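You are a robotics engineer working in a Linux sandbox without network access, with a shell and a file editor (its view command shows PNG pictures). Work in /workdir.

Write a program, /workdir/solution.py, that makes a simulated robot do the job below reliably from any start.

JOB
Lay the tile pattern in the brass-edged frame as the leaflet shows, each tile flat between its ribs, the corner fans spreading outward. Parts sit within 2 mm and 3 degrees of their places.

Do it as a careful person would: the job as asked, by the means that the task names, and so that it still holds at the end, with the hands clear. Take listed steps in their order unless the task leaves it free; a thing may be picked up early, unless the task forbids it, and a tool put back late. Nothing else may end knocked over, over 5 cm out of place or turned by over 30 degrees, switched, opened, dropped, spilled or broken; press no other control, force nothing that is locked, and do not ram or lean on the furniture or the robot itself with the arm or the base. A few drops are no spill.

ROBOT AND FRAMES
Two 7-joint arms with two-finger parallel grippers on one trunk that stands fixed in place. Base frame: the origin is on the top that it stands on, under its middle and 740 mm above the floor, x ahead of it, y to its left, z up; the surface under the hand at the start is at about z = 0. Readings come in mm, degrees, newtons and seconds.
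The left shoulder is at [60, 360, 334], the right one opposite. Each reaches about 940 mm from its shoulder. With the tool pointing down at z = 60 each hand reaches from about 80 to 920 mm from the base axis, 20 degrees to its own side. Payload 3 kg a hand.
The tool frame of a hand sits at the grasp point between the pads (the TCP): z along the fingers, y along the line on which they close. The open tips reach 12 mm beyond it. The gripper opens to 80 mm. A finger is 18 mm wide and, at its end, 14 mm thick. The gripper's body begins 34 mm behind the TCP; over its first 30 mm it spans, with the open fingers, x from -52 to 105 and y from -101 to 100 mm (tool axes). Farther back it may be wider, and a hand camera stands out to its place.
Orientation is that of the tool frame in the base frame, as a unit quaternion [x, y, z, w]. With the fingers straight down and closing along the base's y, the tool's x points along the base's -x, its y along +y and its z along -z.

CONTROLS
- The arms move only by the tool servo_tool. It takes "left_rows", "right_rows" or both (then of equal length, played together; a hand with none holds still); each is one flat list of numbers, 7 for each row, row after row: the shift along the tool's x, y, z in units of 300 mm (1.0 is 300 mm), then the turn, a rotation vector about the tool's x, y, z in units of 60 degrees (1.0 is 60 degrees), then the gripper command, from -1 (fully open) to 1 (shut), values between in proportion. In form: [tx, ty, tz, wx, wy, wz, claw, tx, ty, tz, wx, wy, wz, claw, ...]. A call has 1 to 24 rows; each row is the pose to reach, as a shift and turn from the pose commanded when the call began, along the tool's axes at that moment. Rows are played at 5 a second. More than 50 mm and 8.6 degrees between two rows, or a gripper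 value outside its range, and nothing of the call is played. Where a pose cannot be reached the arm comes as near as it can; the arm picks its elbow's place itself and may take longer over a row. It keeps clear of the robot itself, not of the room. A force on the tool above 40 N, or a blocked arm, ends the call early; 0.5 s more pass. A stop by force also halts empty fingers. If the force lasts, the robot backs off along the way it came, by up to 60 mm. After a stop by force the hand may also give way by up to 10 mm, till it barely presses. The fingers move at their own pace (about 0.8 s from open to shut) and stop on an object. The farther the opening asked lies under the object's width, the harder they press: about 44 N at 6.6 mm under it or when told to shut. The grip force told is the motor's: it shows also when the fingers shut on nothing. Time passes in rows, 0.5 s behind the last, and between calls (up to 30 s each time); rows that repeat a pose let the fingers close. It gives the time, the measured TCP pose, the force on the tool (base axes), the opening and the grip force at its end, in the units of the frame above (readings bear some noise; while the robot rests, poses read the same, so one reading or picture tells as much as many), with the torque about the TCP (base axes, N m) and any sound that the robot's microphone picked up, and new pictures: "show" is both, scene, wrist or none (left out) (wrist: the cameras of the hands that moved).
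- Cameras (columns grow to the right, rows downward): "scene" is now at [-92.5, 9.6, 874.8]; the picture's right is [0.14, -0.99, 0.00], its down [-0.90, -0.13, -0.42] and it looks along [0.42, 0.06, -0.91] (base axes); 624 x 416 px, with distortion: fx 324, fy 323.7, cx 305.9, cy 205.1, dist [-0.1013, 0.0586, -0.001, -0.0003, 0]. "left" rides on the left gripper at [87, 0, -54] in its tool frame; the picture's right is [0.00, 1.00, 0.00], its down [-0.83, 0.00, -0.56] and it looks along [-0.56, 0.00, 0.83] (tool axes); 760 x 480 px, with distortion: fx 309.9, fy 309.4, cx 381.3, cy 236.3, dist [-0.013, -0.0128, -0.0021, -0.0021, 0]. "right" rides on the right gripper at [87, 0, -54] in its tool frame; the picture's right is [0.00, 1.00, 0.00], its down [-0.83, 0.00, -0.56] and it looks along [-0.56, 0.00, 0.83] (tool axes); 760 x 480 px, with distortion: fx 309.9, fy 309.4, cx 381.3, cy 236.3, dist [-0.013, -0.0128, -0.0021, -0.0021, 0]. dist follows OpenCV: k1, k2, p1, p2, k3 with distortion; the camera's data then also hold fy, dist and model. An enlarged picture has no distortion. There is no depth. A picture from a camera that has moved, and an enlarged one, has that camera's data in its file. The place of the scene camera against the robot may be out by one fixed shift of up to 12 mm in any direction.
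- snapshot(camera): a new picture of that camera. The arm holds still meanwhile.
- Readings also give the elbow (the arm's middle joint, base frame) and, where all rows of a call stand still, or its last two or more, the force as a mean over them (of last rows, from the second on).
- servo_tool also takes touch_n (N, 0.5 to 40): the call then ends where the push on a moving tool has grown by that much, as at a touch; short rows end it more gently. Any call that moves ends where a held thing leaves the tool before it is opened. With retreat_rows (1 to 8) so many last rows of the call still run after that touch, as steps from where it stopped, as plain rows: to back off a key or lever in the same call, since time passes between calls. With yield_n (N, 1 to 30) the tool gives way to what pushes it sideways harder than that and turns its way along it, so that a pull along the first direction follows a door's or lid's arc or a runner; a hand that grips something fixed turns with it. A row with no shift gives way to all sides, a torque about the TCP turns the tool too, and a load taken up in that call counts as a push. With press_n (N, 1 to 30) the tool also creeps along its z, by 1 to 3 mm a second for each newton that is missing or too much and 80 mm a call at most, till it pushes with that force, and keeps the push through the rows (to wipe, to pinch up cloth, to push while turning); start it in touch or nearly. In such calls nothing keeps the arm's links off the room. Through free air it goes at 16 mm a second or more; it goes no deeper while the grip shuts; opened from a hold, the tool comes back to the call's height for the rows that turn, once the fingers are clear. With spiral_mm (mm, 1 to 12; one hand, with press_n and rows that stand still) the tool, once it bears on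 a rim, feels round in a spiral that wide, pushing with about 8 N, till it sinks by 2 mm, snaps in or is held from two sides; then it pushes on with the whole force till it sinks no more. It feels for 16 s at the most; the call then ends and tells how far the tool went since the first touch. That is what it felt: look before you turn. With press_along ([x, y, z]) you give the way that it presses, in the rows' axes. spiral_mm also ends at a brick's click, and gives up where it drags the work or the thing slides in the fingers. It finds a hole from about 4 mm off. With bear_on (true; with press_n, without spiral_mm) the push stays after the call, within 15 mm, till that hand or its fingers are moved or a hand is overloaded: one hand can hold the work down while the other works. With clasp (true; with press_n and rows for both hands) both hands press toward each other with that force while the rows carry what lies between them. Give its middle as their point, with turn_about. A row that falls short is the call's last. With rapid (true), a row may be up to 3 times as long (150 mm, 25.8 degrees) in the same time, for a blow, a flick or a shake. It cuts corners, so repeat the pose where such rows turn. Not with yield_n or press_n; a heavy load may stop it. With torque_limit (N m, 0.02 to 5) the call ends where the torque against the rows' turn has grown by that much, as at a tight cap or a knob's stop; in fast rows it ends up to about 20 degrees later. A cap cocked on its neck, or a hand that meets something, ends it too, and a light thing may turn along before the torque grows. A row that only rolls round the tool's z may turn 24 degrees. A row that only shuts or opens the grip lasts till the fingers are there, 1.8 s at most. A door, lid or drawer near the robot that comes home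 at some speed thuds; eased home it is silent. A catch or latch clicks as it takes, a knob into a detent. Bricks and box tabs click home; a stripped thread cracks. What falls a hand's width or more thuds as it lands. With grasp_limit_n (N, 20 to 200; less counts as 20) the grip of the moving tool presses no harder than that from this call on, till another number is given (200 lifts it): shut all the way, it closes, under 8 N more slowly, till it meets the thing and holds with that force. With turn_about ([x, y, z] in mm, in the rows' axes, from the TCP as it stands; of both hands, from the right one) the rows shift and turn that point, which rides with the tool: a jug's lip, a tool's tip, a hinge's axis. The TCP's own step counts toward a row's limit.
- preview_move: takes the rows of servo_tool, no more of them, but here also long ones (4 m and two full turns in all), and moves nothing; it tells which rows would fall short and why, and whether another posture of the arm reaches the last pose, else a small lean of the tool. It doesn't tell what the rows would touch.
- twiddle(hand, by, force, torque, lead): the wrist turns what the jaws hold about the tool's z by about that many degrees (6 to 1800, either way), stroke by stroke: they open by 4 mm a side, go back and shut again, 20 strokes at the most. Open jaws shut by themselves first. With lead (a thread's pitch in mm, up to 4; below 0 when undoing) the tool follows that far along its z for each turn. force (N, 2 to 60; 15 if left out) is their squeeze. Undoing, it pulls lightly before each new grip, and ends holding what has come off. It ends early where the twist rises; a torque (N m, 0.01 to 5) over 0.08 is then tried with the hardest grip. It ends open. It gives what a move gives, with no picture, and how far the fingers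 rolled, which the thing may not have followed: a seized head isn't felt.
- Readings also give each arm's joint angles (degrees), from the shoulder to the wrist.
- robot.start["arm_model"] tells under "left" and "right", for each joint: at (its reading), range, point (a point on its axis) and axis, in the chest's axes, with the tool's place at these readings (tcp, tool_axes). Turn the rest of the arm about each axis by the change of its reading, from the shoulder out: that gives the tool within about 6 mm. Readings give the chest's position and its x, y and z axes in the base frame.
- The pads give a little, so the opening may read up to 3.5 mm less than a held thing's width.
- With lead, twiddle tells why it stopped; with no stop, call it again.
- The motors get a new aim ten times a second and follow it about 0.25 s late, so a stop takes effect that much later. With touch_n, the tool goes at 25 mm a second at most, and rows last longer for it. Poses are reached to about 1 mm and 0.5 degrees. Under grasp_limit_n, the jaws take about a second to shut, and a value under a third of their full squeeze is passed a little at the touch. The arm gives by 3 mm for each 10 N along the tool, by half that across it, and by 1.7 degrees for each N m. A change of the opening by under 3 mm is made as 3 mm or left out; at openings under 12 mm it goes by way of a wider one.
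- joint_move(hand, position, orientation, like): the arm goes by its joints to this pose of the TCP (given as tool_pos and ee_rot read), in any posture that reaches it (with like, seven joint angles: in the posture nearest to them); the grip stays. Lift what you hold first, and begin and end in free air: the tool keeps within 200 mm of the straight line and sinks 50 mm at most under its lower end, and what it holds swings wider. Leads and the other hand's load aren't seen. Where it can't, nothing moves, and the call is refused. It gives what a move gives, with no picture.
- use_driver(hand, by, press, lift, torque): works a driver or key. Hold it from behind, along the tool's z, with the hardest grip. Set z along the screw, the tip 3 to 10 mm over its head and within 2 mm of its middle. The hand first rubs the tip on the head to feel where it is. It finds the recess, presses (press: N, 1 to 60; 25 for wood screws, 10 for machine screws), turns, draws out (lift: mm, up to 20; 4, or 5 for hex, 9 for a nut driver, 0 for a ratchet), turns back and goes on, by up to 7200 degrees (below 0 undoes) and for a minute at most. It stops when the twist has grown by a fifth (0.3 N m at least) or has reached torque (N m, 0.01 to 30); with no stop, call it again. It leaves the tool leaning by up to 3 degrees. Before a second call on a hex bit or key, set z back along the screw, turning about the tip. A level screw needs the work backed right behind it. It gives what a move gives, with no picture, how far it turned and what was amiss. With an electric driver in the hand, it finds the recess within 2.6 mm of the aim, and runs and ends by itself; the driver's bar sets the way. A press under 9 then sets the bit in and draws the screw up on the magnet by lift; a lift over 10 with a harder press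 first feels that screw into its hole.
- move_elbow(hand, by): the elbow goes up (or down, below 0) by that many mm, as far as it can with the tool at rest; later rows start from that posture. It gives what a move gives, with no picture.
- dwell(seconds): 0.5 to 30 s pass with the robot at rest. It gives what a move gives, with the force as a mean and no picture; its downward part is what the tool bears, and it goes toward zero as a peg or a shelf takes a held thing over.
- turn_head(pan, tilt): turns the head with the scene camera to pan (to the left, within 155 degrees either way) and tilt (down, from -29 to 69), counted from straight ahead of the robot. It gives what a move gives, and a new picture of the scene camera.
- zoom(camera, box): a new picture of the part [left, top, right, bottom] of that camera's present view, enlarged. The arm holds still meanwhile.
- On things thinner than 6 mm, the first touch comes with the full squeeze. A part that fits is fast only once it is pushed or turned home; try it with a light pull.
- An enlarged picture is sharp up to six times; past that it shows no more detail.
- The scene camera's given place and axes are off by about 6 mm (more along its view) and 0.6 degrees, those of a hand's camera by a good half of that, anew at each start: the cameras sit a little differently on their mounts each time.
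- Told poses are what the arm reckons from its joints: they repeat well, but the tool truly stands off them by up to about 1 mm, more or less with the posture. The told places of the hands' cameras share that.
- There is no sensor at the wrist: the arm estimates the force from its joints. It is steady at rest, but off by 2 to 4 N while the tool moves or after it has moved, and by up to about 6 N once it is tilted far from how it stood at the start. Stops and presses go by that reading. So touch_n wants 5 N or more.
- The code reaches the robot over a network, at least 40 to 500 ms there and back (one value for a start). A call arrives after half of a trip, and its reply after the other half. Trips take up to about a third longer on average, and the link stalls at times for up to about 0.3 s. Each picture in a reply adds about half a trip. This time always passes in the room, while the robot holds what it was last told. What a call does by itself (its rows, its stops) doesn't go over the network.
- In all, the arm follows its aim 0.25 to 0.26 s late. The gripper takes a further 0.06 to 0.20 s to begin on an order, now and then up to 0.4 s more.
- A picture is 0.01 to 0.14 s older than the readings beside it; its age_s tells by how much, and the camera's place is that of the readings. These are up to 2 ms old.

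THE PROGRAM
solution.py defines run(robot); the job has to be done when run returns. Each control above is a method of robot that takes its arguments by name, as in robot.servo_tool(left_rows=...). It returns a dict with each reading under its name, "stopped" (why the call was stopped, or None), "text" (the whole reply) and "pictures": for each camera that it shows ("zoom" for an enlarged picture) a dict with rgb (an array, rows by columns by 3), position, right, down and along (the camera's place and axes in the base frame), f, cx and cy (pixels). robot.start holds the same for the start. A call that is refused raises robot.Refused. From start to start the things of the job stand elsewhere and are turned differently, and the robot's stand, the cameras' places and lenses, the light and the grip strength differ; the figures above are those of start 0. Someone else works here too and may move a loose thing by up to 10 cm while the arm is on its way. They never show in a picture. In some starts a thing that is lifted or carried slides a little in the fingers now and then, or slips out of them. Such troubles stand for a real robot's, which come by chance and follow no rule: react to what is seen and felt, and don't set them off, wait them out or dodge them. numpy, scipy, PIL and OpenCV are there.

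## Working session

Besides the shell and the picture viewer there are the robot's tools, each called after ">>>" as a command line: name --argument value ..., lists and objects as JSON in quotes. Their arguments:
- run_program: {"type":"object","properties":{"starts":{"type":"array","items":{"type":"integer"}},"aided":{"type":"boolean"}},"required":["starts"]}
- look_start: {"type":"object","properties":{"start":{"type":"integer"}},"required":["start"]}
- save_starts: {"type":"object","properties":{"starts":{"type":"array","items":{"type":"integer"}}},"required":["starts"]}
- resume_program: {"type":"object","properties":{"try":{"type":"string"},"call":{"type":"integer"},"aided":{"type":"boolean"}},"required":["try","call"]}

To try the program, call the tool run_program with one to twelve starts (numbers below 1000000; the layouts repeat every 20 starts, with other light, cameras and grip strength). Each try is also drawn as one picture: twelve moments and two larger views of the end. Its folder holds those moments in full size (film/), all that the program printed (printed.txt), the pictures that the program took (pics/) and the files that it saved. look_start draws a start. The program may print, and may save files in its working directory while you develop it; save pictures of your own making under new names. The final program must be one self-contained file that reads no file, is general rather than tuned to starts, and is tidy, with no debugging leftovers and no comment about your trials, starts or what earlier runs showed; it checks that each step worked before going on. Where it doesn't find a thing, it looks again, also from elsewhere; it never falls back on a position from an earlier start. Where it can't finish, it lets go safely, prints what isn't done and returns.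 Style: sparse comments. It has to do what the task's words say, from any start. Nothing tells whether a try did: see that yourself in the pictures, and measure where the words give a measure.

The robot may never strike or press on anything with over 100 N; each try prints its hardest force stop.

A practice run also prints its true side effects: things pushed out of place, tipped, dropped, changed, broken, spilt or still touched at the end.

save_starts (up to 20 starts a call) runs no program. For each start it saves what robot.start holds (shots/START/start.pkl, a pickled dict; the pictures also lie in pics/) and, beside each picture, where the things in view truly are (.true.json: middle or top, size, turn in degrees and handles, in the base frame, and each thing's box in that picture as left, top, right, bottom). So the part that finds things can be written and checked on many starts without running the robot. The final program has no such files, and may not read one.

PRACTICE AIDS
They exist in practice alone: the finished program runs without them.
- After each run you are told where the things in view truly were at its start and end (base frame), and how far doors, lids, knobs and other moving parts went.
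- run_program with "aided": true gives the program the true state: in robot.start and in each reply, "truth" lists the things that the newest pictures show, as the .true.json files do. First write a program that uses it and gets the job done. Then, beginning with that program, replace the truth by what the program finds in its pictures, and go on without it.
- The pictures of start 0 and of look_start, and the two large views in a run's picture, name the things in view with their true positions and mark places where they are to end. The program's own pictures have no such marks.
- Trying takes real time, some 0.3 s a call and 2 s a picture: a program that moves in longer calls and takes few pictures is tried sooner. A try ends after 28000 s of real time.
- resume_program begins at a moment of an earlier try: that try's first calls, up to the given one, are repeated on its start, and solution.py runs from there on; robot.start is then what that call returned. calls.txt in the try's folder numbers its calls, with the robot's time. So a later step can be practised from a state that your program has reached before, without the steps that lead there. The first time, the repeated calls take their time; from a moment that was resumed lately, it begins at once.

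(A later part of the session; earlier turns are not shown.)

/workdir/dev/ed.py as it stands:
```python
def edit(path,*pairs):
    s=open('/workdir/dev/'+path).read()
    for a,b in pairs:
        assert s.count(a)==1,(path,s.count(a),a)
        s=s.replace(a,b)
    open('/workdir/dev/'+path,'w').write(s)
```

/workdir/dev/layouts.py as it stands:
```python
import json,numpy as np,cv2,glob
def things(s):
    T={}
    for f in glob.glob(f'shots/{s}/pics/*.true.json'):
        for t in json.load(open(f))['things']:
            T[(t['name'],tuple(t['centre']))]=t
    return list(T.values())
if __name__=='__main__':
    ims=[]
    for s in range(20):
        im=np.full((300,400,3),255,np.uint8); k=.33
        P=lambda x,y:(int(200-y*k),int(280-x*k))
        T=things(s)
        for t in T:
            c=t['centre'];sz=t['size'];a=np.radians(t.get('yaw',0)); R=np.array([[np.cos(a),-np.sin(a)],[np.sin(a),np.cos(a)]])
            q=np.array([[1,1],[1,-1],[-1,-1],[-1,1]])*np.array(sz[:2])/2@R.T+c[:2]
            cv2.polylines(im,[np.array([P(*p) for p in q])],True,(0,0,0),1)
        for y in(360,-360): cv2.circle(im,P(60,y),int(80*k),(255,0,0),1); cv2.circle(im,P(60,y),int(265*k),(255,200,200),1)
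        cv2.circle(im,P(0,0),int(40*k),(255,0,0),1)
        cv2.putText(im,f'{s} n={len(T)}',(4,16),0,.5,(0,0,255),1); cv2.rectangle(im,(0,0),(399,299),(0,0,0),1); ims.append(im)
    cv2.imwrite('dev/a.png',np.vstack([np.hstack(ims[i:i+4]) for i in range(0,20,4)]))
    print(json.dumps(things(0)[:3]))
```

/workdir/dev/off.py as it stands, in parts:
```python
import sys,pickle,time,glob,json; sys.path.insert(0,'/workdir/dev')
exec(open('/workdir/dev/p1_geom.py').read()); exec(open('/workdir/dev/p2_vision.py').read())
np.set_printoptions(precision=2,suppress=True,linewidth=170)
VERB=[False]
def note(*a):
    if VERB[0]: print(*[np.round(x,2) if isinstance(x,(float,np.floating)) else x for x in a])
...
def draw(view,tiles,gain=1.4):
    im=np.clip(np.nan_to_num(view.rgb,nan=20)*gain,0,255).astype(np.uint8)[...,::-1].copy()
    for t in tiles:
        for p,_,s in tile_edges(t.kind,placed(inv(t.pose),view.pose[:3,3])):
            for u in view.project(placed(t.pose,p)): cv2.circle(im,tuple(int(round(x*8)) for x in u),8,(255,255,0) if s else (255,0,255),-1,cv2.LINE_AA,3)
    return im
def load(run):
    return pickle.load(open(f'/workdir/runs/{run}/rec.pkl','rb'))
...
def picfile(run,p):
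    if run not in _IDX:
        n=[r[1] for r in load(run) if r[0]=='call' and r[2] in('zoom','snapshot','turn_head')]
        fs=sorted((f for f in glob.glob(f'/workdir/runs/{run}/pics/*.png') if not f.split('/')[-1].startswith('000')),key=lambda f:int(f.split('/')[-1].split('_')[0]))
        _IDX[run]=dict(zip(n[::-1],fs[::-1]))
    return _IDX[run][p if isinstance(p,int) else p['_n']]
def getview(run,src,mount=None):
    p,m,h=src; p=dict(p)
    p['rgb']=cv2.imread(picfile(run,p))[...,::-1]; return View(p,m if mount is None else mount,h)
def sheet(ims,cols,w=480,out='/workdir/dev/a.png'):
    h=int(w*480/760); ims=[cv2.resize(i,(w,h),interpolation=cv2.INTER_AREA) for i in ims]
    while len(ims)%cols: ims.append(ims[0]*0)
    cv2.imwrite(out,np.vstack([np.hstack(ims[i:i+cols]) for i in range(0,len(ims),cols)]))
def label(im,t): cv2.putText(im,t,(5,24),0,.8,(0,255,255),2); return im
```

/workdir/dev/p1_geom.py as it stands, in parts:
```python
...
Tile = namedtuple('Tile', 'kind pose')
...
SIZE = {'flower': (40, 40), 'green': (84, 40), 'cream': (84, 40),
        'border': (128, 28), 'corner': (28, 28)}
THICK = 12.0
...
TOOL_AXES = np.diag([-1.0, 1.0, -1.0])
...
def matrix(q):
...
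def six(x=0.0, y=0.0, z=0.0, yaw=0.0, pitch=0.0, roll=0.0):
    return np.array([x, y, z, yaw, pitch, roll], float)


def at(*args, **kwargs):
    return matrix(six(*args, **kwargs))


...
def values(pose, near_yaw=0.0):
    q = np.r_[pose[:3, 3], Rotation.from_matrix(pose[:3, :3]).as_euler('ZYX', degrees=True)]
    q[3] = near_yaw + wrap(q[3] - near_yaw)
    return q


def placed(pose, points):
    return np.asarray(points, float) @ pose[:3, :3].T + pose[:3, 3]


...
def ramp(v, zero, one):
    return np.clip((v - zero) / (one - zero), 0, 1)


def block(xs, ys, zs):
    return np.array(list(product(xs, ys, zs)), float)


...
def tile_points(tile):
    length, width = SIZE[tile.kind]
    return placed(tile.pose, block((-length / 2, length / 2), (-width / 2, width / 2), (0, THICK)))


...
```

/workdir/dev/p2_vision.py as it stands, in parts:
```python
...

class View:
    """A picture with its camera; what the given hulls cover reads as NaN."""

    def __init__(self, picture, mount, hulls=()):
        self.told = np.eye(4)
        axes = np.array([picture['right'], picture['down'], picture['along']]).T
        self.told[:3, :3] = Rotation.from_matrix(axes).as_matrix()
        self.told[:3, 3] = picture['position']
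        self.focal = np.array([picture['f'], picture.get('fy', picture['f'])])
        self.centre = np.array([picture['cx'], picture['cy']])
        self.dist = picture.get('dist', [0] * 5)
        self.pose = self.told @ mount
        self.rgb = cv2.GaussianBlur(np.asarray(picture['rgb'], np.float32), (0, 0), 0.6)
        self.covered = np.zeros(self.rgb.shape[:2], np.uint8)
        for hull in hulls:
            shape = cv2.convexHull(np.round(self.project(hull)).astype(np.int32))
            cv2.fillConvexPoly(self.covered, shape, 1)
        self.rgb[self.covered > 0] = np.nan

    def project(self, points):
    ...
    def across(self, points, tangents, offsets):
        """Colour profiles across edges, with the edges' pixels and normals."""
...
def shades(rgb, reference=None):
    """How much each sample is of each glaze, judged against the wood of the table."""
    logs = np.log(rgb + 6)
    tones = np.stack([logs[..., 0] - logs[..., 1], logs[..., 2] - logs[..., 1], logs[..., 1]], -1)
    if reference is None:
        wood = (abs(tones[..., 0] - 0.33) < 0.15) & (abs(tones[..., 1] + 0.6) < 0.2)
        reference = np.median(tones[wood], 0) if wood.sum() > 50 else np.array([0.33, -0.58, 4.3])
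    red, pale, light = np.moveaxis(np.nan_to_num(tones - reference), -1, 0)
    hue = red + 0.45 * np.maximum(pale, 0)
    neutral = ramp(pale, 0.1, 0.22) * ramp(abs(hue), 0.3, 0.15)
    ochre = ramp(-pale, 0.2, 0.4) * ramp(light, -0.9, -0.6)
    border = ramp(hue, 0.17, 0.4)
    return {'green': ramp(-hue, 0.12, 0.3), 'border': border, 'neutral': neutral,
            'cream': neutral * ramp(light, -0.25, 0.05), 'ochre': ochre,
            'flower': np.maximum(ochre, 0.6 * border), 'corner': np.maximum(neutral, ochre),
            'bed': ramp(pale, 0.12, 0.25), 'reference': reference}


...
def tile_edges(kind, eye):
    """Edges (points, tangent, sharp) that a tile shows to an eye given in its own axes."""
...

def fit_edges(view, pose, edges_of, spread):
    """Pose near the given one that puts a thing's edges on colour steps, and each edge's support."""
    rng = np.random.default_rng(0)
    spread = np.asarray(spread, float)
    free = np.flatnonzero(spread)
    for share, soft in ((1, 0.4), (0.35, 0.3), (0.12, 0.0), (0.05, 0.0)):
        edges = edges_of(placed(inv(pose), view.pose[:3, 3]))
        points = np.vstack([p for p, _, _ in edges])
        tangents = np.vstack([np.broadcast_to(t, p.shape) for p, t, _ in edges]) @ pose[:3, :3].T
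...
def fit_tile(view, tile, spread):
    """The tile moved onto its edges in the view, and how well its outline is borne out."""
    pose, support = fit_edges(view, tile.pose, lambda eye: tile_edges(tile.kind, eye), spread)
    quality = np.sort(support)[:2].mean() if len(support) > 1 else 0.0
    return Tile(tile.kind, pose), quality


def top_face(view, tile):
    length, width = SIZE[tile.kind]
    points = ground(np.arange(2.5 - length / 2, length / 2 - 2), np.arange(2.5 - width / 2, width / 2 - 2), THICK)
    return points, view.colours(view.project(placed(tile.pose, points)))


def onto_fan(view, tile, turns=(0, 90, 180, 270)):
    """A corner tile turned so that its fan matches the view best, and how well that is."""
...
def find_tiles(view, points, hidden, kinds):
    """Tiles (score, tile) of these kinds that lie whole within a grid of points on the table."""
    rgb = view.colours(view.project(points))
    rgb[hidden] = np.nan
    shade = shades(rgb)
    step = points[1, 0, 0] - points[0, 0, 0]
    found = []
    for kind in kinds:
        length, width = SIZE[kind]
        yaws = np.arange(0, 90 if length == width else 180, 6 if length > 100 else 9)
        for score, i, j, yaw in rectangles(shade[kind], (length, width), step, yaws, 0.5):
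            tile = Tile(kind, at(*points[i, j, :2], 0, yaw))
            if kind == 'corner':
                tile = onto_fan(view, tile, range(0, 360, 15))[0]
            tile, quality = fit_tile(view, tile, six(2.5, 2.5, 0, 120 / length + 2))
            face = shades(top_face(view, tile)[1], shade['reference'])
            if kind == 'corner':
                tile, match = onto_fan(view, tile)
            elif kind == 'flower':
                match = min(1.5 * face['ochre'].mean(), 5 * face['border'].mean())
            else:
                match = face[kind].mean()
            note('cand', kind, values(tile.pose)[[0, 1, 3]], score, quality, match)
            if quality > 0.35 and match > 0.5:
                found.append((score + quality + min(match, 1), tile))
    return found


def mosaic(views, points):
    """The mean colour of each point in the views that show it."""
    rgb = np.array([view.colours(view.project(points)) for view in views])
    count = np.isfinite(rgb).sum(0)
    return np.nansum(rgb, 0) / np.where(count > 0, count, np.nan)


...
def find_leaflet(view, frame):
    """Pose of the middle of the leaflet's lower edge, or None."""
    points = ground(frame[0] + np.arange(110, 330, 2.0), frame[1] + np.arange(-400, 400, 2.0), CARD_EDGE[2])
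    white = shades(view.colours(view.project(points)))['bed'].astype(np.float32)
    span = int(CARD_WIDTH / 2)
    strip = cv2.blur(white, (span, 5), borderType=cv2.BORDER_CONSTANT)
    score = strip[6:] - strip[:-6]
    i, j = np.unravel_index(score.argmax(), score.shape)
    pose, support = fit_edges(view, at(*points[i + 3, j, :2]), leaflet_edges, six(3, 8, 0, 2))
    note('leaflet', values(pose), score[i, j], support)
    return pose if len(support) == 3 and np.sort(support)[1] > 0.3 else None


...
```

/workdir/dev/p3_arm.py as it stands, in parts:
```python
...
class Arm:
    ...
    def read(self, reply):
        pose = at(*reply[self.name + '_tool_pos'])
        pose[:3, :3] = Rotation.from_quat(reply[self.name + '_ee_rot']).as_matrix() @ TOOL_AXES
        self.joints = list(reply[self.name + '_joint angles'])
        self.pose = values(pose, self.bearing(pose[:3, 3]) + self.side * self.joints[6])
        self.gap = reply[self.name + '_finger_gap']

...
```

View /workdir/dev/a.png

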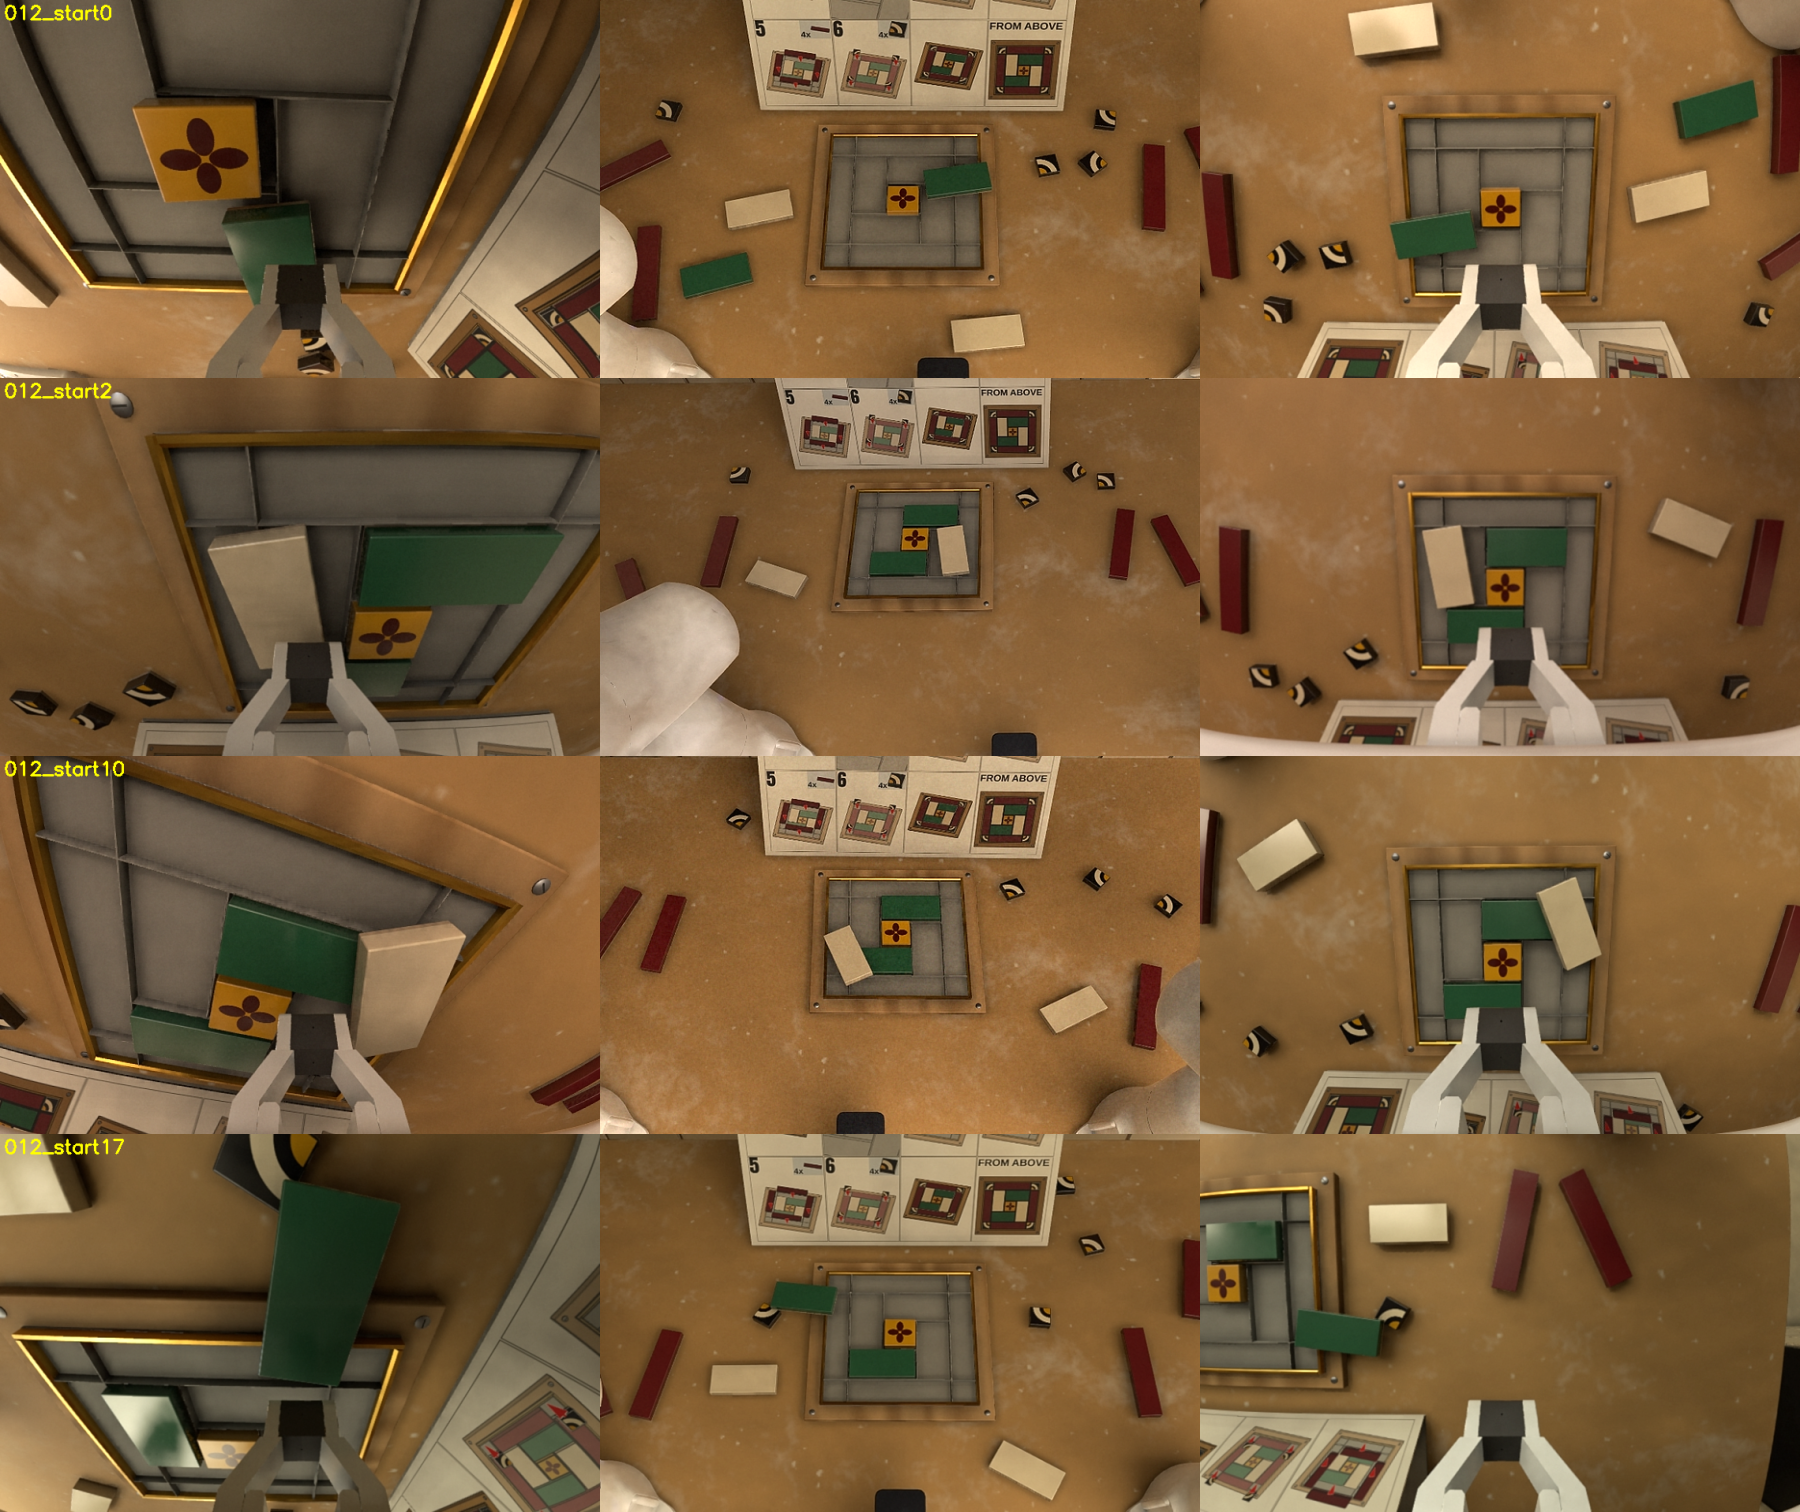

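```bash
cd /workdir; sed -n '/^336 PLAN/,/^360 PLAN/p' runs/013_start2/log.txt | cut -c1-150; python3 - <<'E'
exec(open('/workdir/dev/off.py').read())
run='013_start2'; R=load(run)
ns=[r[1] for r in R if r[0]=='fit' and 336<r[1]<360 and r[2]=='measure']
ims=[]
for n in ns:
    f=[r for r in R if r[0]=='fit' and r[1]==n][-1]; v=getview(run,f[3]); ims.append(label(draw(v,[Tile(*f[6])]),str(n)))
n=[r[1] for r in R if r[0]=='call' and r[2]=='snapshot' and 336<r[1]<=360][0]
ims.append(cv2.imread(picfile(run,n)))
sheet(ims,2,760)
E
```

```text
336 PLAN Pocket(kind='border', x=82, y=0, yaw=90) left [318.26 565.86  12.3   29.14   0.     0.  ] -89.95 12.36
338 hover border [-0.62  0.45  0.13 -0.39  0.    0.  ] 0.41
340 table 0.07
343 grip 27.4 [ -0.63   0.01 -15.1    0.     0.22   0.06]
344 held [ -0.68   0.21 -15.19   0.11   0.22   0.06] 0.56
347 held [ -2.11  -0.56 -12.95   0.33   1.97  -0.24] 0.57
348 held [ -1.98  -0.38 -13.22   0.33   1.73  -0.19] 0.56
350 aim [-0.07 -0.08  0.6   0.05  0.29 -0.37]
351 down 0.1 -11.03 [-0.07  0.02  0.04]
356 press 2.5
360 PLAN Pocket(kind='corner', x=-82, y=-82, yaw=180) left [544.93 450.07  12.3  -91.36   0.     0.  ] -89.95 15.33
```

View /workdir/dev/a.png

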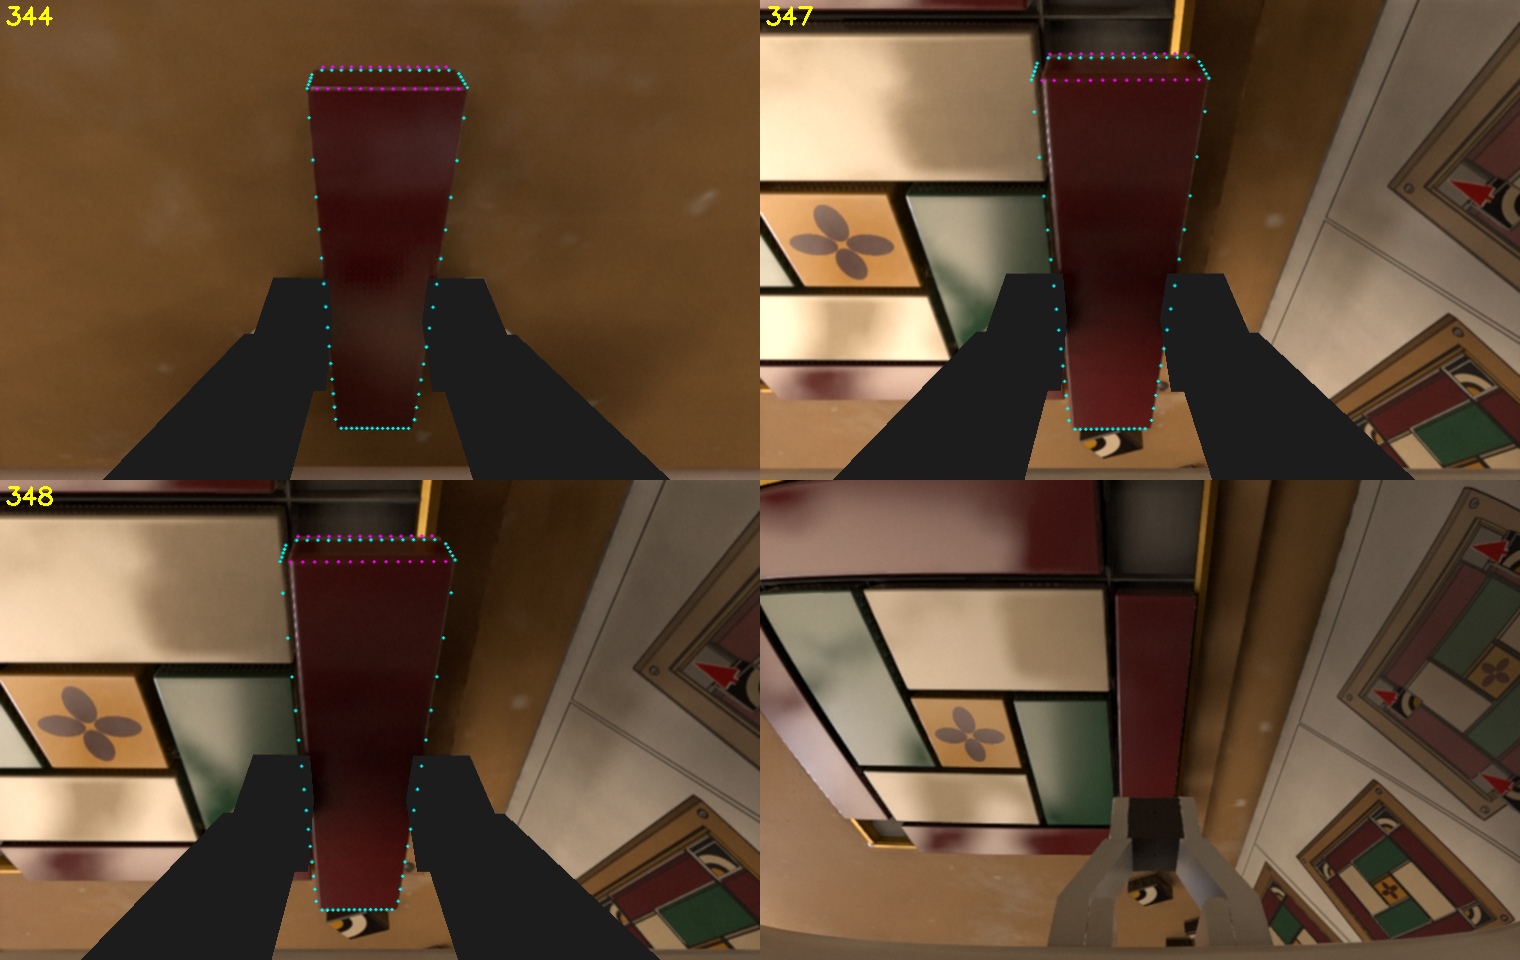

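```bash
cd /workdir; cat > dev/t22.py <<'E'
exec(open('/workdir/dev/off.py').read())
def hand_at(R,n,view):
    d=[r[4] for r in R if r[0]=='call' and r[1]<=n and 'left_tool_pos' in r[4] or r[0]=='call' and r[1]<=n and 'right_tool_pos' in r[4]]
    best=None
    for s in('left','right'):
        e=[x for x in d if s+'_tool_pos' in x][-1]
        p=at(*e[s+'_tool_pos']); p[:3,:3]=Rotation.from_quat(e[s+'_ee_rot']).as_matrix()@TOOL_AXES
        if best is None or norm(p[:3,3]-view.told[:3,3])<norm(best[:3,3]-view.told[:3,3]): best=p
    return best
rows=[]
for s in (0,2,10,17,3,5):
    run=f'013_start{s}'; R=load(run); F=[r for r in R if r[0]=='fit' and r[2]=='measure']
    for a,b,c in zip(F,F[1:],F[2:]):
        if c[1]==b[1]+1 and b[1]-a[1]>1:
            va,vb=getview(run,a[3]),getview(run,b[3]); ha,hb=hand_at(R,a[1],va),hand_at(R,b[1],vb)
            first=inv(ha)@a[6][1]; old=inv(hb)@c[6][1]
            t,q=fit_tile(vb,Tile(a[6][0],hb@first),six(1.2,0,2.5,0,2.5,0) if abs(abs(values(first)[3])-90)>20 else six(0,1.2,2.5,0,0,2.5))
            new=inv(hb)@t.pose; f=values(first)
            rows.append([*(values(old,f[3])-f)[[0,2]],*(values(new,f[3])-f)[[0,2]],f[1]])
            if abs(rows[-1][0])>.7 or abs(rows[-1][2])>.7 or abs(rows[-1][3])>1: print(s,b[1],a[6][0],(values(old,f[3])-f)[[0,2,4,5]],(values(new,f[3])-f)[[0,2,4,5]],round(q,2))
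rows=np.array(rows); print(len(rows),rows.mean(0),rows.std(0))
E
python3 dev/t22.py
```

```text
0 93 flower [-0.51  0.17  0.02  0.1 ] [-1.99  1.51  0.    0.22] 0.64
0 162 green [ 0.49 -0.58  1.21 -0.14] [ 1.52 -1.48  2.01 -0.  ] 0.53
0 194 cream [ 0.2   0.18 -0.14 -0.1 ] [ 1.08 -0.67 -1.09 -0.  ] 0.43
2 103 flower [ 0.04 -0.12 -0.31  0.1 ] [ 0.81 -0.53  0.   -0.49] 0.6
2 300 border [ 0.79 -0.38 -0.44 -0.23] [ 0.65 -0.27 -0.49 -0.  ] 0.54
2 325 border [ 0.36 -0.6  -0.63 -0.29] [ 0.54 -1.18 -0.94  0.  ] 0.56
2 347 border [-1.3   1.97  1.51 -0.25] [-0.05 -0.07  0.17  0.  ] 0.62
10 154 green [ 0.26  0.4  -0.17  0.36] [ 0.79 -0.16  0.34 -0.  ] 0.64
10 199 green [ 0.89  1.11 -2.17 -0.74] [ 0.15  1.59 -1.88  0.  ] 0.32
10 219 cream [ 0.11 -2.9  -0.35 -0.33] [-0.97 -1.89  0.53 -0.  ] 0.31
10 300 cream [0.36 0.82 1.16 0.11] [-1.17  2.3  -0.08 -0.  ] 0.32
10 320 border [ 1.35 -0.61  0.27 -0.19] [ 0.31 -0.29  0.29  0.  ] 0.57
10 470 border [-0.47 -1.79  1.35 -0.17] [-0.92 -0.04 -0.1   0.  ] 0.62
10 515 corner [ 0.09 -0.15 -0.05 -0.2 ] [ 2.65 -1.74 -2.31  0.  ] 0.76
10 535 corner [-0.24  0.18  0.39  0.17] [-1.15  0.72 -0.   -0.97] 0.79
17 97 flower [ 0.28 -0.57 -0.03  0.37] [-2.09  1.89 -0.43 -0.  ] 0.66
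17 199 cream [-0.27 -2.81 -0.    0.03] [ 0.9  -3.7  -0.78  0.  ] 0.4
17 273 border [ 0.71 -2.16  1.18  0.21] [ 0.57 -2.96  0.31 -0.  ] 0.57
17 307 border [-0.89 -0.13  0.04  0.33] [-0.67 -0.76 -0.67 -0.  ] 0.49
17 331 border [ 0.2  -0.44 -0.19 -0.08] [ 0.24 -1.41 -1.15 -0.  ] 0.63
17 387 border [ 0.23 -1.84 -1.76  0.29] [ 0.74 -3.08 -2.86 -0.  ] 0.56
17 491 corner [-0.49 -1.75 -0.24 -0.09] [-0.91 -1.36  0.3  -0.  ] 0.79
3 234 border [ 1.06 -0.26 -0.57  0.06] [ 1.16 -0.42 -0.62 -0.  ] 0.54
3 287 border [-0.22  0.5   0.4  -0.61] [ 0.98 -1.01 -0.69  0.  ] 0.6
5 145 green [ 1.13 -0.29 -1.01 -0.1 ] [-0.97  1.2   0.05  0.  ] 0.36
5 218 border [ 0.22 -0.6   0.41  0.12] [ 0.71 -1.36  0.95 -0.  ] 0.51
5 315 corner [-0.17 -0.1   0.05 -0.03] [ 1.97 -1.42 -1.76 -0.  ] 0.67
5 367 corner [-0.26 -0.3   0.41 -0.29] [-2.18  0.76  1.65  0.  ] 0.76
5 390 corner [-0.34  0.07  1.14  0.46] [-0.79  0.46  0.    0.71] 0.72
65 [ 0.08 -0.26  0.09 -0.33  0.2 ] [0.45 0.77 0.83 1.02 0.28]
```

```bash
cd /workdir; cat > /tmp/e.py <<'E'
s=open('/workdir/dev/p2_vision.py').read()
a=s.index('def fit_edges('); b=s.index('def top_face(')
s=s[:a]+'''def edge_responses(view, pose, edges, moves):
    """For each edge point: colour steps across it, their slope in each move, and if it is seen."""
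    points = np.vstack([p for p, _, _ in edges])
    tangents = np.vstack([np.broadcast_to(t, p.shape) for p, t, _ in edges]) @ pose[:3, :3].T
    _, pixels, normals = view.across(placed(pose, points), tangents, np.zeros(1))
    slopes = np.array([((view.project(placed(pose @ matrix(move / 100), points)) - pixels) * normals).sum(1)
                       for move in moves]).T * 100
    step = np.clip(3 * np.percentile(norm(slopes, axis=1), 90) / 45, 0.33, 3.3)
    profiles = view.across(placed(pose, points), tangents, np.arange(-50, 51) * step)[0]
    blur = max(1.0 / step, 1.6)
    profiles /= np.nan_to_num(profiles, nan=60).mean(1, keepdims=True) + 12
    jump = 2.5 * blur * norm(gaussian_filter1d(profiles, blur, axis=1, order=1, truncate=3), axis=2)
    return np.nan_to_num(jump / (jump + 0.3), nan=0.15), slopes / step, ~np.isnan(jump[:, 50])


def fit_edges(views, pose, edges_of, spread):
    """Pose near the given one that puts a thing's edges on colour steps, and each edge's support."""
    rng = np.random.default_rng(0)
    for share, soft in ((1, 0.4), (0.35, 0.3), (0.12, 0.0), (0.05, 0.0)):
        moves = np.diag(spread)[spread > 0] * share
        shown = [edges_of(placed(inv(pose), view.pose[:3, 3])) for view in views]
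        parts = [edge_responses(view, pose, edges, moves) for view, edges in zip(views, shown)]
        response, slopes, seen = (np.concatenate(part) for part in zip(*parts))
        edges = sum(shown, [])
        weights = np.concatenate([[1 if sharp else soft] * len(p) for p, _, sharp in edges]) * seen
        mean, scatter, index = np.zeros(len(moves)), np.eye(len(moves)), np.arange(len(seen))
        for count in (3000, 1500, 800, 500, 400, 300, 300, 300):
            tries = rng.multivariate_normal(mean, scatter, count, method='cholesky')
            place = np.clip(tries @ slopes.T + 50, 0, 99.99)
            low = place.astype(int)
            found = response[index, low] * (low + 1 - place) + response[index, low + 1] * (place - low)
            score = found @ weights / max(weights.sum(), 1) - 0.003 * (tries ** 2).sum(1) * share
            elite = tries[np.argsort(-score)[:40]]
            mean = elite[:10].mean(0)
            scatter = 1.3 * (elite - mean).T @ (elite - mean) / 40 + 1e-8 * np.eye(len(moves))
        pose = pose @ matrix(mean @ moves)
    there = np.rint(slopes @ mean + 50).astype(int)[:, None] + np.arange(-3, 4)
    there = response[index[:, None], np.clip(there, 0, 100)].max(1)
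    parts = np.split(np.where(seen, there, np.nan), np.cumsum([len(p) for p, _, _ in edges])[:-1])
    support = [np.nanmean(part) for part, (_, _, sharp) in zip(parts, edges)
               if sharp and np.isfinite(part).sum() > 5]
    return pose, np.array(support)


def fit_tile(views, tile, spread):
    """The tile moved onto its edges in the views, and how well its outline is borne out."""
    pose, support = fit_edges(views, tile.pose, lambda eye: tile_edges(tile.kind, eye), spread)
    quality = np.sort(support)[:2 * len(views)].mean() if len(support) > 1 else 0.0
    return Tile(tile.kind, pose), quality


'''+s[b:]
s=s.replace("fit_tile(view, tile, six(2.5","fit_tile([view], tile, six(2.5").replace("fit_edges(view, at(*points","fit_edges([view], at(*points")
s=s.replace('''def mosaic(''','''def glaze_map(view, kind, known):
    """Per pixel, how much it looks like a tile of this kind that is not a known one."""
    shade = shades(view.rgb)
    glaze = {'cream': shade['white'], 'flower': np.maximum(shade['ochre'], shade['border']),
             'corner': shade['black'] + 0.5 * np.maximum(shade['white'], shade['ochre'])}.get(kind, shade[kind])
    taken = np.zeros(glaze.shape, np.uint8)
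    for tile in known:
        if tile.kind == kind:
            cover(taken, view.project(tile_points(tile)))
    glaze = np.where(view.covered, 0.4, glaze * np.where(taken, 0.4, 1))
    return cv2.GaussianBlur(glaze.astype(np.float32), (0, 0), 1.5)


def find_fallen(views, kind, near, known):
    """The tile that lies near a point at any height and tilt, or None."""
    rng = np.random.default_rng(0)
    maps = [glaze_map(view, kind, known) for view in views]
    half = np.array(SIZE[kind]) / 2 - 1.2
    points = block(np.linspace(-half[0], half[0], 7), np.linspace(-half[1], half[1], 4), (3, THICK - 1))

    def scores(poses):
        world = points @ poses[:, :3, :3].swapaxes(1, 2) + poses[:, None, :3, 3]
        return np.mean([cv2.remap(glaze, view.project(world).astype(np.float32), None, cv2.INTER_LINEAR,
                                  borderValue=0.2).mean(1) for view, glaze in zip(views, maps)], 0)

    poses = matrix(six(*near[:2], 14) + rng.uniform(-1, 1, (20000, 6)) * six(120, 120, 14, 90, 8, 8))
    for shrink in 0.8 ** np.arange(14):
        best = poses[np.argsort(-scores(poses))[:int(30 + 120 * shrink)]]
        jitter = rng.normal(size=(1500, 6)) * six(6, 5, 5, 350 / half[0] ** 1.2, 7, 9) * shrink
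        poses = np.vstack([best, best[rng.integers(len(best), size=1500)] @ matrix(jitter)])
    tile = rough = Tile(kind, best[0])
    if kind == 'corner':
        tile = max((onto_fan(view, rough, range(0, 360, 15)) for view in views), key=lambda f: f[1])[0]
    for spread in (six(2, 2, 2, 3, 4, 5), six(1, 1, 1, 1, 2, 2)):
        tile, quality = fit_tile(views, tile, spread)
    filled = scores(tile.pose[None])[0]
    note('fallen', kind, values(rough.pose), values(tile.pose), filled, quality)
    return tile if filled > 0.45 and quality > 0.25 else None


def mosaic(''',1)
s=s.replace('''            shape = cv2.convexHull(np.round(self.project(hull)).astype(np.int32))
            cv2.fillConvexPoly(self.covered, shape, 1)
''','''            cover(self.covered, self.project(hull))
''').replace('''class View:''','''def cover(mask, pixels):
    cv2.fillConvexPoly(mask, cv2.convexHull(np.round(pixels).astype(np.int32)), 1)


class View:''')
s=s.replace("""            'bed': ramp(""","""            'white': neutral * ramp(light, 0.05, 0.25), 'black': neutral * ramp(light, -0.6, -0.95),
            'bed': ramp(""").replace("'border': border, 'neutral': neutral,","'border': border,")
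open('/workdir/dev/p2_vision.py','w').write(s)
E
cp -r dev /tmp/dev_013; python3 /tmp/e.py; cat > dev/t23.py <<'E'
exec(open('/workdir/dev/off.py').read())
VERB[0]=True; ims=[]
for run,after,kind,near in (('012_start0',119,'green',(338,11)),('012_start2',197,'cream',(384,105)),('012_start10',227,'cream',(322,-25)),('012_start17',219,'green',(353,89))):
    R=load(run); c=[r for r in R if r[0]=='call' and r[1]>=after and r[2]=='snapshot']
    vs=[]
    cal=[r for r in R if r[0]=='cal' and len(r[2])>1]
    for r in c[:11]:
        pf=picfile(run,r[1]); p=json.load(open(pf[:-3]+'json')); p['rgb']=cv2.imread(pf)[...,::-1]
        m=cal[1][4][0] if 'left' in pf else cal[3][4][0]
        v=View(p,matrix(m)); u=v.project(np.array([[*near,20.]]))[0]
        if 60<u[0]<700 and 40<u[1]<400 and all(norm(v.pose[:3,3]-w.pose[:3,3])>30 for w in vs): vs.append(v)
    t=time.time(); tile=find_fallen(vs,kind,near,[]); print(run,len(vs),time.time()-t)
    for v in (vs+vs)[:3]: ims.append(draw(v,[tile] if tile else []))
sheet(ims,3,600)
E
python3 dev/t23.py
```

```text
fallen green [322.65 -13.57   0.3  -66.14  52.2  -44.17] [321.55 -13.53   0.26 -59.83  49.12 -42.93] 0.93 0.15
012_start0 4 1.6269018650054932
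fallen cream [387.36  93.07  19.51 -15.23  27.9   78.63] [385.13  95.65  24.18 -21.52  27.22  73.32] 0.91 0.1
012_start2 4 1.535949468612671
fallen cream [316.89  17.66  22.05  25.04  15.37 -34.33] [315.73  16.52  27.93  22.25   3.48 -23.55] 0.75 0.5
012_start10 5 1.7787647247314453
fallen green [355.04 105.78  -4.58 -88.34  39.95 -46.32] [350.13 108.59  -6.58 -88.34  36.98 -40.17] 0.97 0.06
012_start17 2 0.7773561477661133
```

View /workdir/dev/a.png

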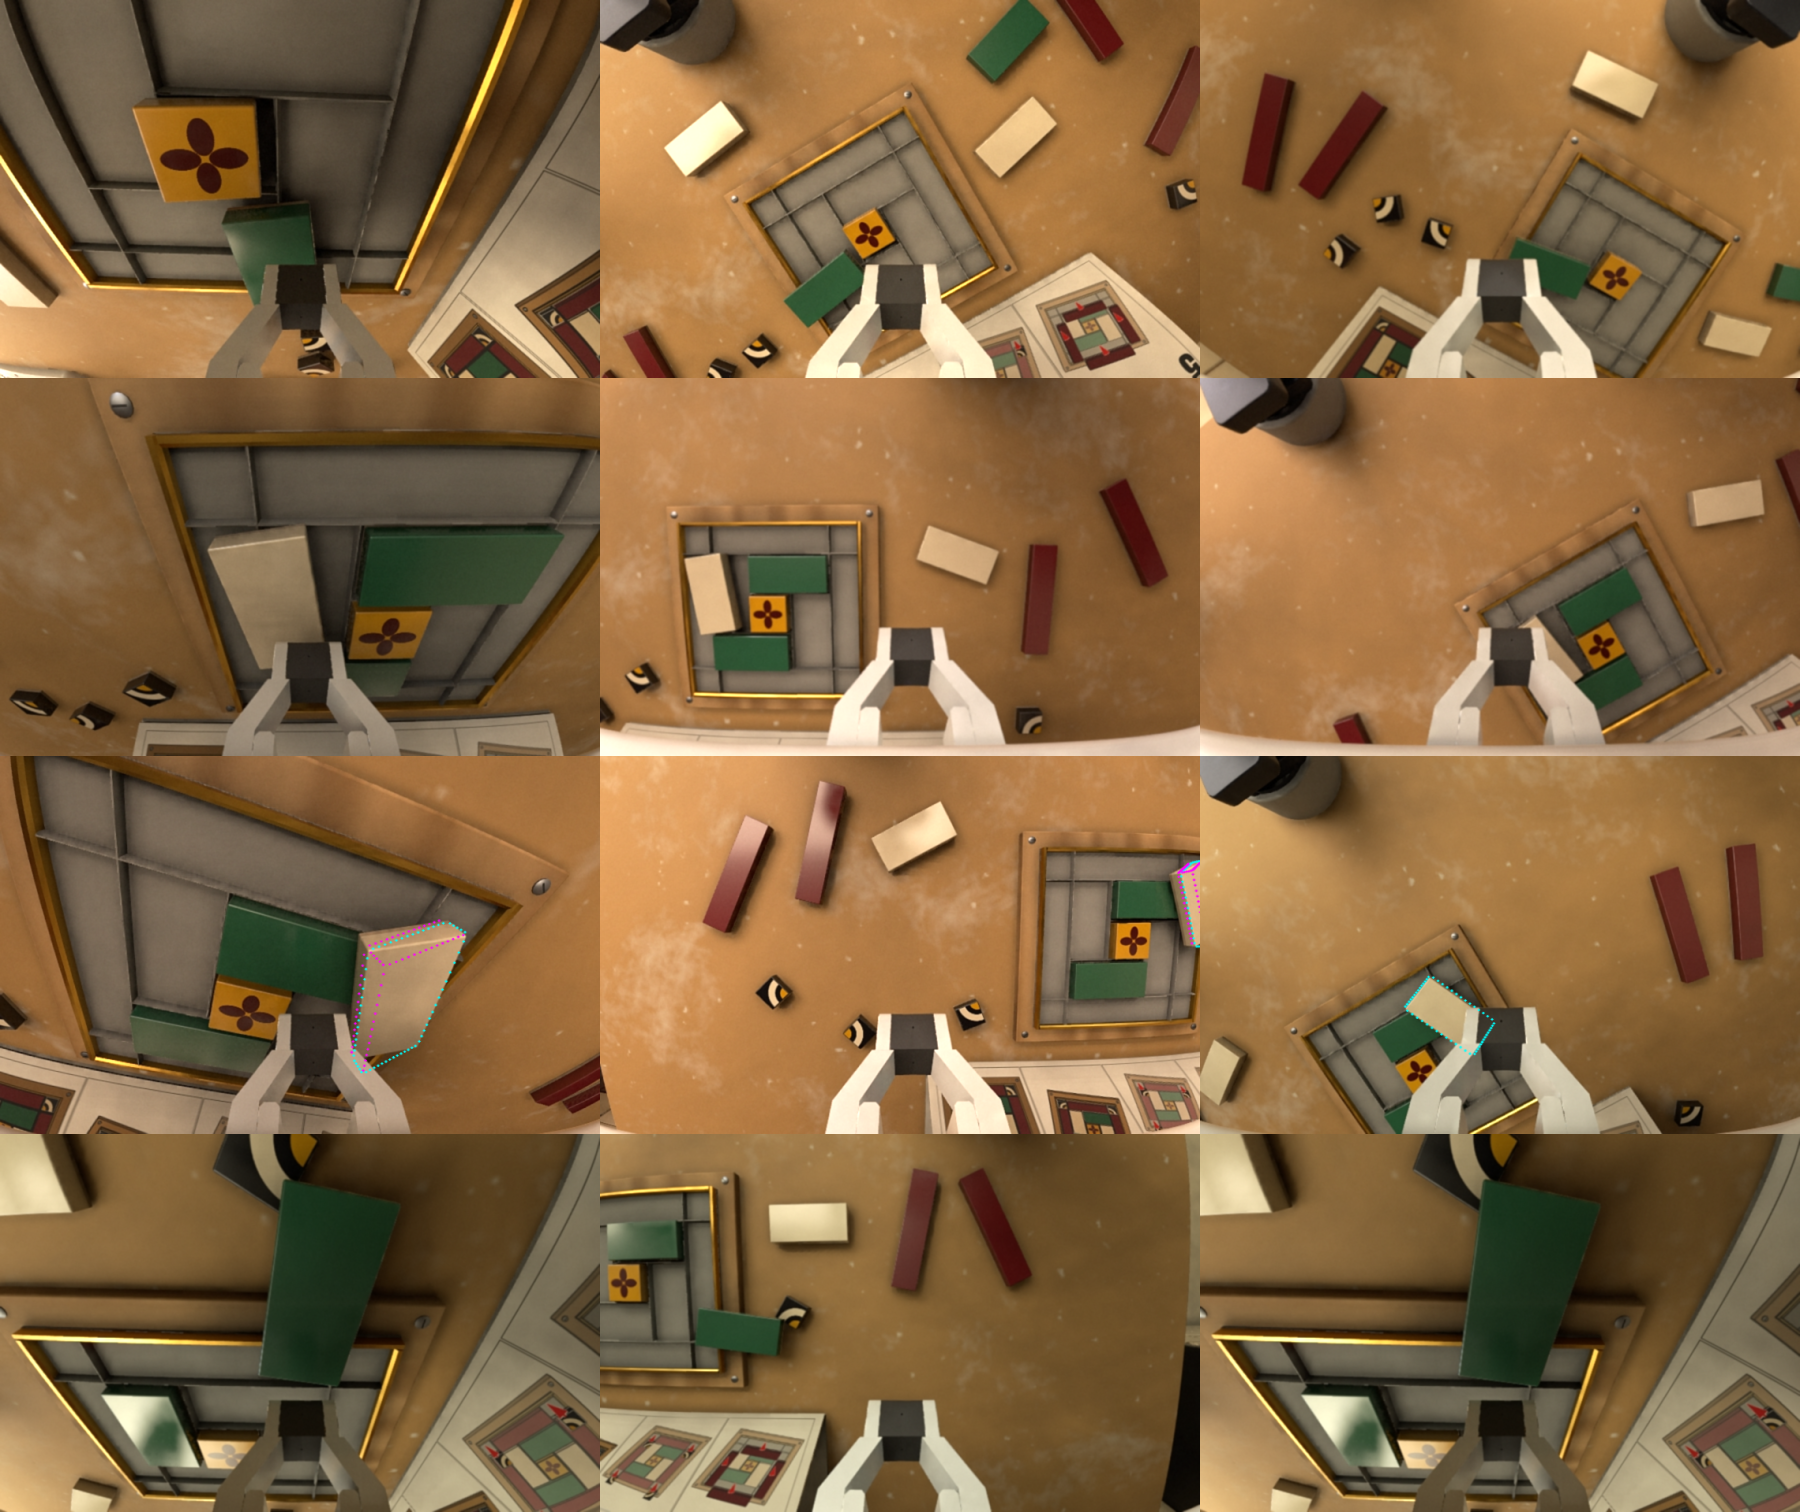

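```bash
cd /workdir; cat > /tmp/e.py <<'E'
s=open('/workdir/dev/p2_vision.py').read()
a=s.index('def glaze_map('); b=s.index('def mosaic(')
s=s[:a]+'''def glaze_map(view, kind, known):
    """Per pixel from -1 to 1, how much it looks like a tile of this kind other than the known."""
    shade = shades(view.rgb)
    glaze = {'cream': shade['white'], 'flower': np.maximum(shade['ochre'], shade['border']),
             'corner': shade['black'] + 0.6 * np.maximum(shade['white'], shade['ochre'])}.get(kind, shade[kind])
    taken = view.covered.copy()
    for tile in known:
        if tile.kind == kind:
            cover(taken, view.project(tile_points(tile)))
    return np.where(view.covered, -0.05, np.minimum(2 * glaze - 1, np.where(taken, -0.05, 1)))


def within_outline(row_sums, corners):
    """Sums of a map over the outlines of boxes, by Green's theorem on each face."""
    start = corners[:, [[0, 1, 3, 2], [4, 6, 7, 5], [0, 4, 5, 1], [2, 3, 7, 6], [0, 2, 6, 4], [1, 5, 7, 3]]]
    side = np.roll(start, -1, 2) - start
    along = start[..., None, :] + side[..., None, :] * (np.arange(8)[:, None] + 0.5) / 8
    sums = cv2.remap(row_sums, along.reshape(len(corners), -1, 2).astype(np.float32), None,
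                     cv2.INTER_LINEAR, borderMode=cv2.BORDER_REPLICATE).reshape(along.shape[:-1])
    facing = np.sign((along[..., 0].mean(-1) * side[..., 1]).sum(-1))
    return (facing * (sums.mean(-1) * side[..., 1]).sum(-1)).sum(-1) / 2


def find_fallen(views, kind, near, known):
    """The tile that lies near a point at any height and tilt, or None."""
    rng = np.random.default_rng(0)
    length, width = SIZE[kind]
    corners = tile_points(Tile(kind, np.eye(4)))
    maps = []
    for view in views:
        scale = view.focal[0] / norm(view.pose[:3, 3] - (*near[:2], THICK))
        glaze = glaze_map(view, kind, known) / (length * width * scale ** 2)
        glaze[[0, -1]] = 0
        maps.append(np.cumsum(glaze, 1).astype(np.float32))

    def scores(poses):
        world = corners @ poses[:, :3, :3].swapaxes(1, 2) + poses[:, None, :3, 3]
        unlikely = (world[..., 2].min(1) < -3) | (poses[:, 2, 2] < 0.65)
        return np.mean([within_outline(m, v.project(world)) for v, m in zip(views, maps)], 0) - unlikely

    poses = matrix(six(*near[:2], 14) + rng.uniform(-1, 1, (15000, 6)) * six(120, 120, 14, 90, 5, 5))
    for shrink in 0.82 ** np.arange(16):
        best = poses[np.argsort(-scores(poses))[:int(20 + 120 * shrink)]]
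        jitter = rng.normal(size=(1200, 6)) * six(6, 5, 5, 700 / length, 500 / length, 10) * shrink
        poses = np.vstack([best, best[rng.integers(len(best), size=1200)] @ matrix(jitter)])
    tile = rough = Tile(kind, best[0])
    if kind == 'corner':
        tile = max((onto_fan(view, rough, range(0, 360, 15)) for view in views), key=lambda f: f[1])[0]
    for spread in (six(2, 2, 2, 3, 4, 5), six(1, 1, 1, 1, 2, 2)):
        tile, quality = fit_tile(views, tile, spread)
    filled = scores(tile.pose[None])[0]
    note('fallen', kind, values(rough.pose), values(tile.pose), filled, quality)
    return tile if filled > 0.15 and quality > 0.2 else None


'''+s[b:]
open('/workdir/dev/p2_vision.py','w').write(s)
E
python3 /tmp/e.py; python3 dev/t23.py
```

```text
fallen green [448.59  83.48  63.51 -68.46  -7.91  17.39] [445.    88.57  64.16 -68.43  -9.62  19.24] 2.52 0.28
012_start0 4 1.8566832542419434
fallen cream [382.99  91.3   22.47   8.81  -1.9   18.93] [381.87  92.19  21.51   8.3    0.14  16.08] 0.82 0.44
012_start2 4 1.8014194965362549
fallen cream [222.54  55.62  52.58  41.49  -2.32 -46.1 ] [224.21  55.93  51.63  38.71  -2.61 -45.4 ] 1.85 0.08
012_start10 5 2.6978495121002197
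fallen green [474.32 160.19  58.48 -81.11  -0.93  26.8 ] [476.64 161.44  59.66 -82.8   -4.39  25.83] 4.65 0.37
012_start17 2 0.8610630035400391
```

```bash
cd /workdir; cat > /tmp/e.py <<'E'
exec(open('/workdir/dev/ed.py').read())
edit('p2_vision.py',
('''    maps = []
    for view in views:
        scale = view.focal[0] / norm(view.pose[:3, 3] - (*near[:2], THICK))
        glaze = glaze_map(view, kind, known) / (length * width * scale ** 2)
        glaze[[0, -1]] = 0
        maps.append(np.cumsum(glaze, 1).astype(np.float32))
''','''    maps = [np.cumsum(glaze_map(view, kind, known), 1, np.float32) for view in views]
'''),
('''        return np.mean([within_outline(m, v.project(world)) for v, m in zip(views, maps)], 0) - unlikely
''','''        areas = [within_outline(sums, view.project(world))
                 * (placed(inv(view.pose), world.mean(1))[:, 2] / view.focal[0]) ** 2
                 for view, sums in zip(views, maps)]
        return np.mean(areas, 0) / (length * width) - unlikely
'''),
('''    taken = view.covered.copy()
''','''    taken = np.zeros_like(view.covered)
    unseen = np.pad(view.covered[1:-1], ((1, 1), (0, 0)), constant_values=1)
'''),
("np.where(view.covered, -0.05, np.minimum","np.where(unseen, -0.05, np.minimum"))
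E
python3 /tmp/e.py; python3 dev/t23.py
```

```text
fallen green [330.66 -21.4   13.6  -79.38   3.53   1.34] [331.81 -21.63  13.32 -80.95  -0.71   0.52] 0.62 0.29
012_start0 4 2.1617040634155273
fallen cream [385.59  84.75   9.73   4.45   6.61 -22.11] [383.09  88.    13.48   8.04   0.47 -14.52] 0.6 0.4
012_start2 4 1.8883349895477295
fallen cream [315.88  15.75  26.5   19.04   2.75 -28.18] [315.59  16.93  23.73  22.51   3.55  -7.97] 0.54 0.6
012_start10 5 2.5982935428619385
fallen green [360.95 113.56   1.3   79.86   4.95  -1.84] [361.21 115.85   4.41  80.15   8.19  -3.66] 1.13 0.29
012_start17 2 0.9974868297576904
```

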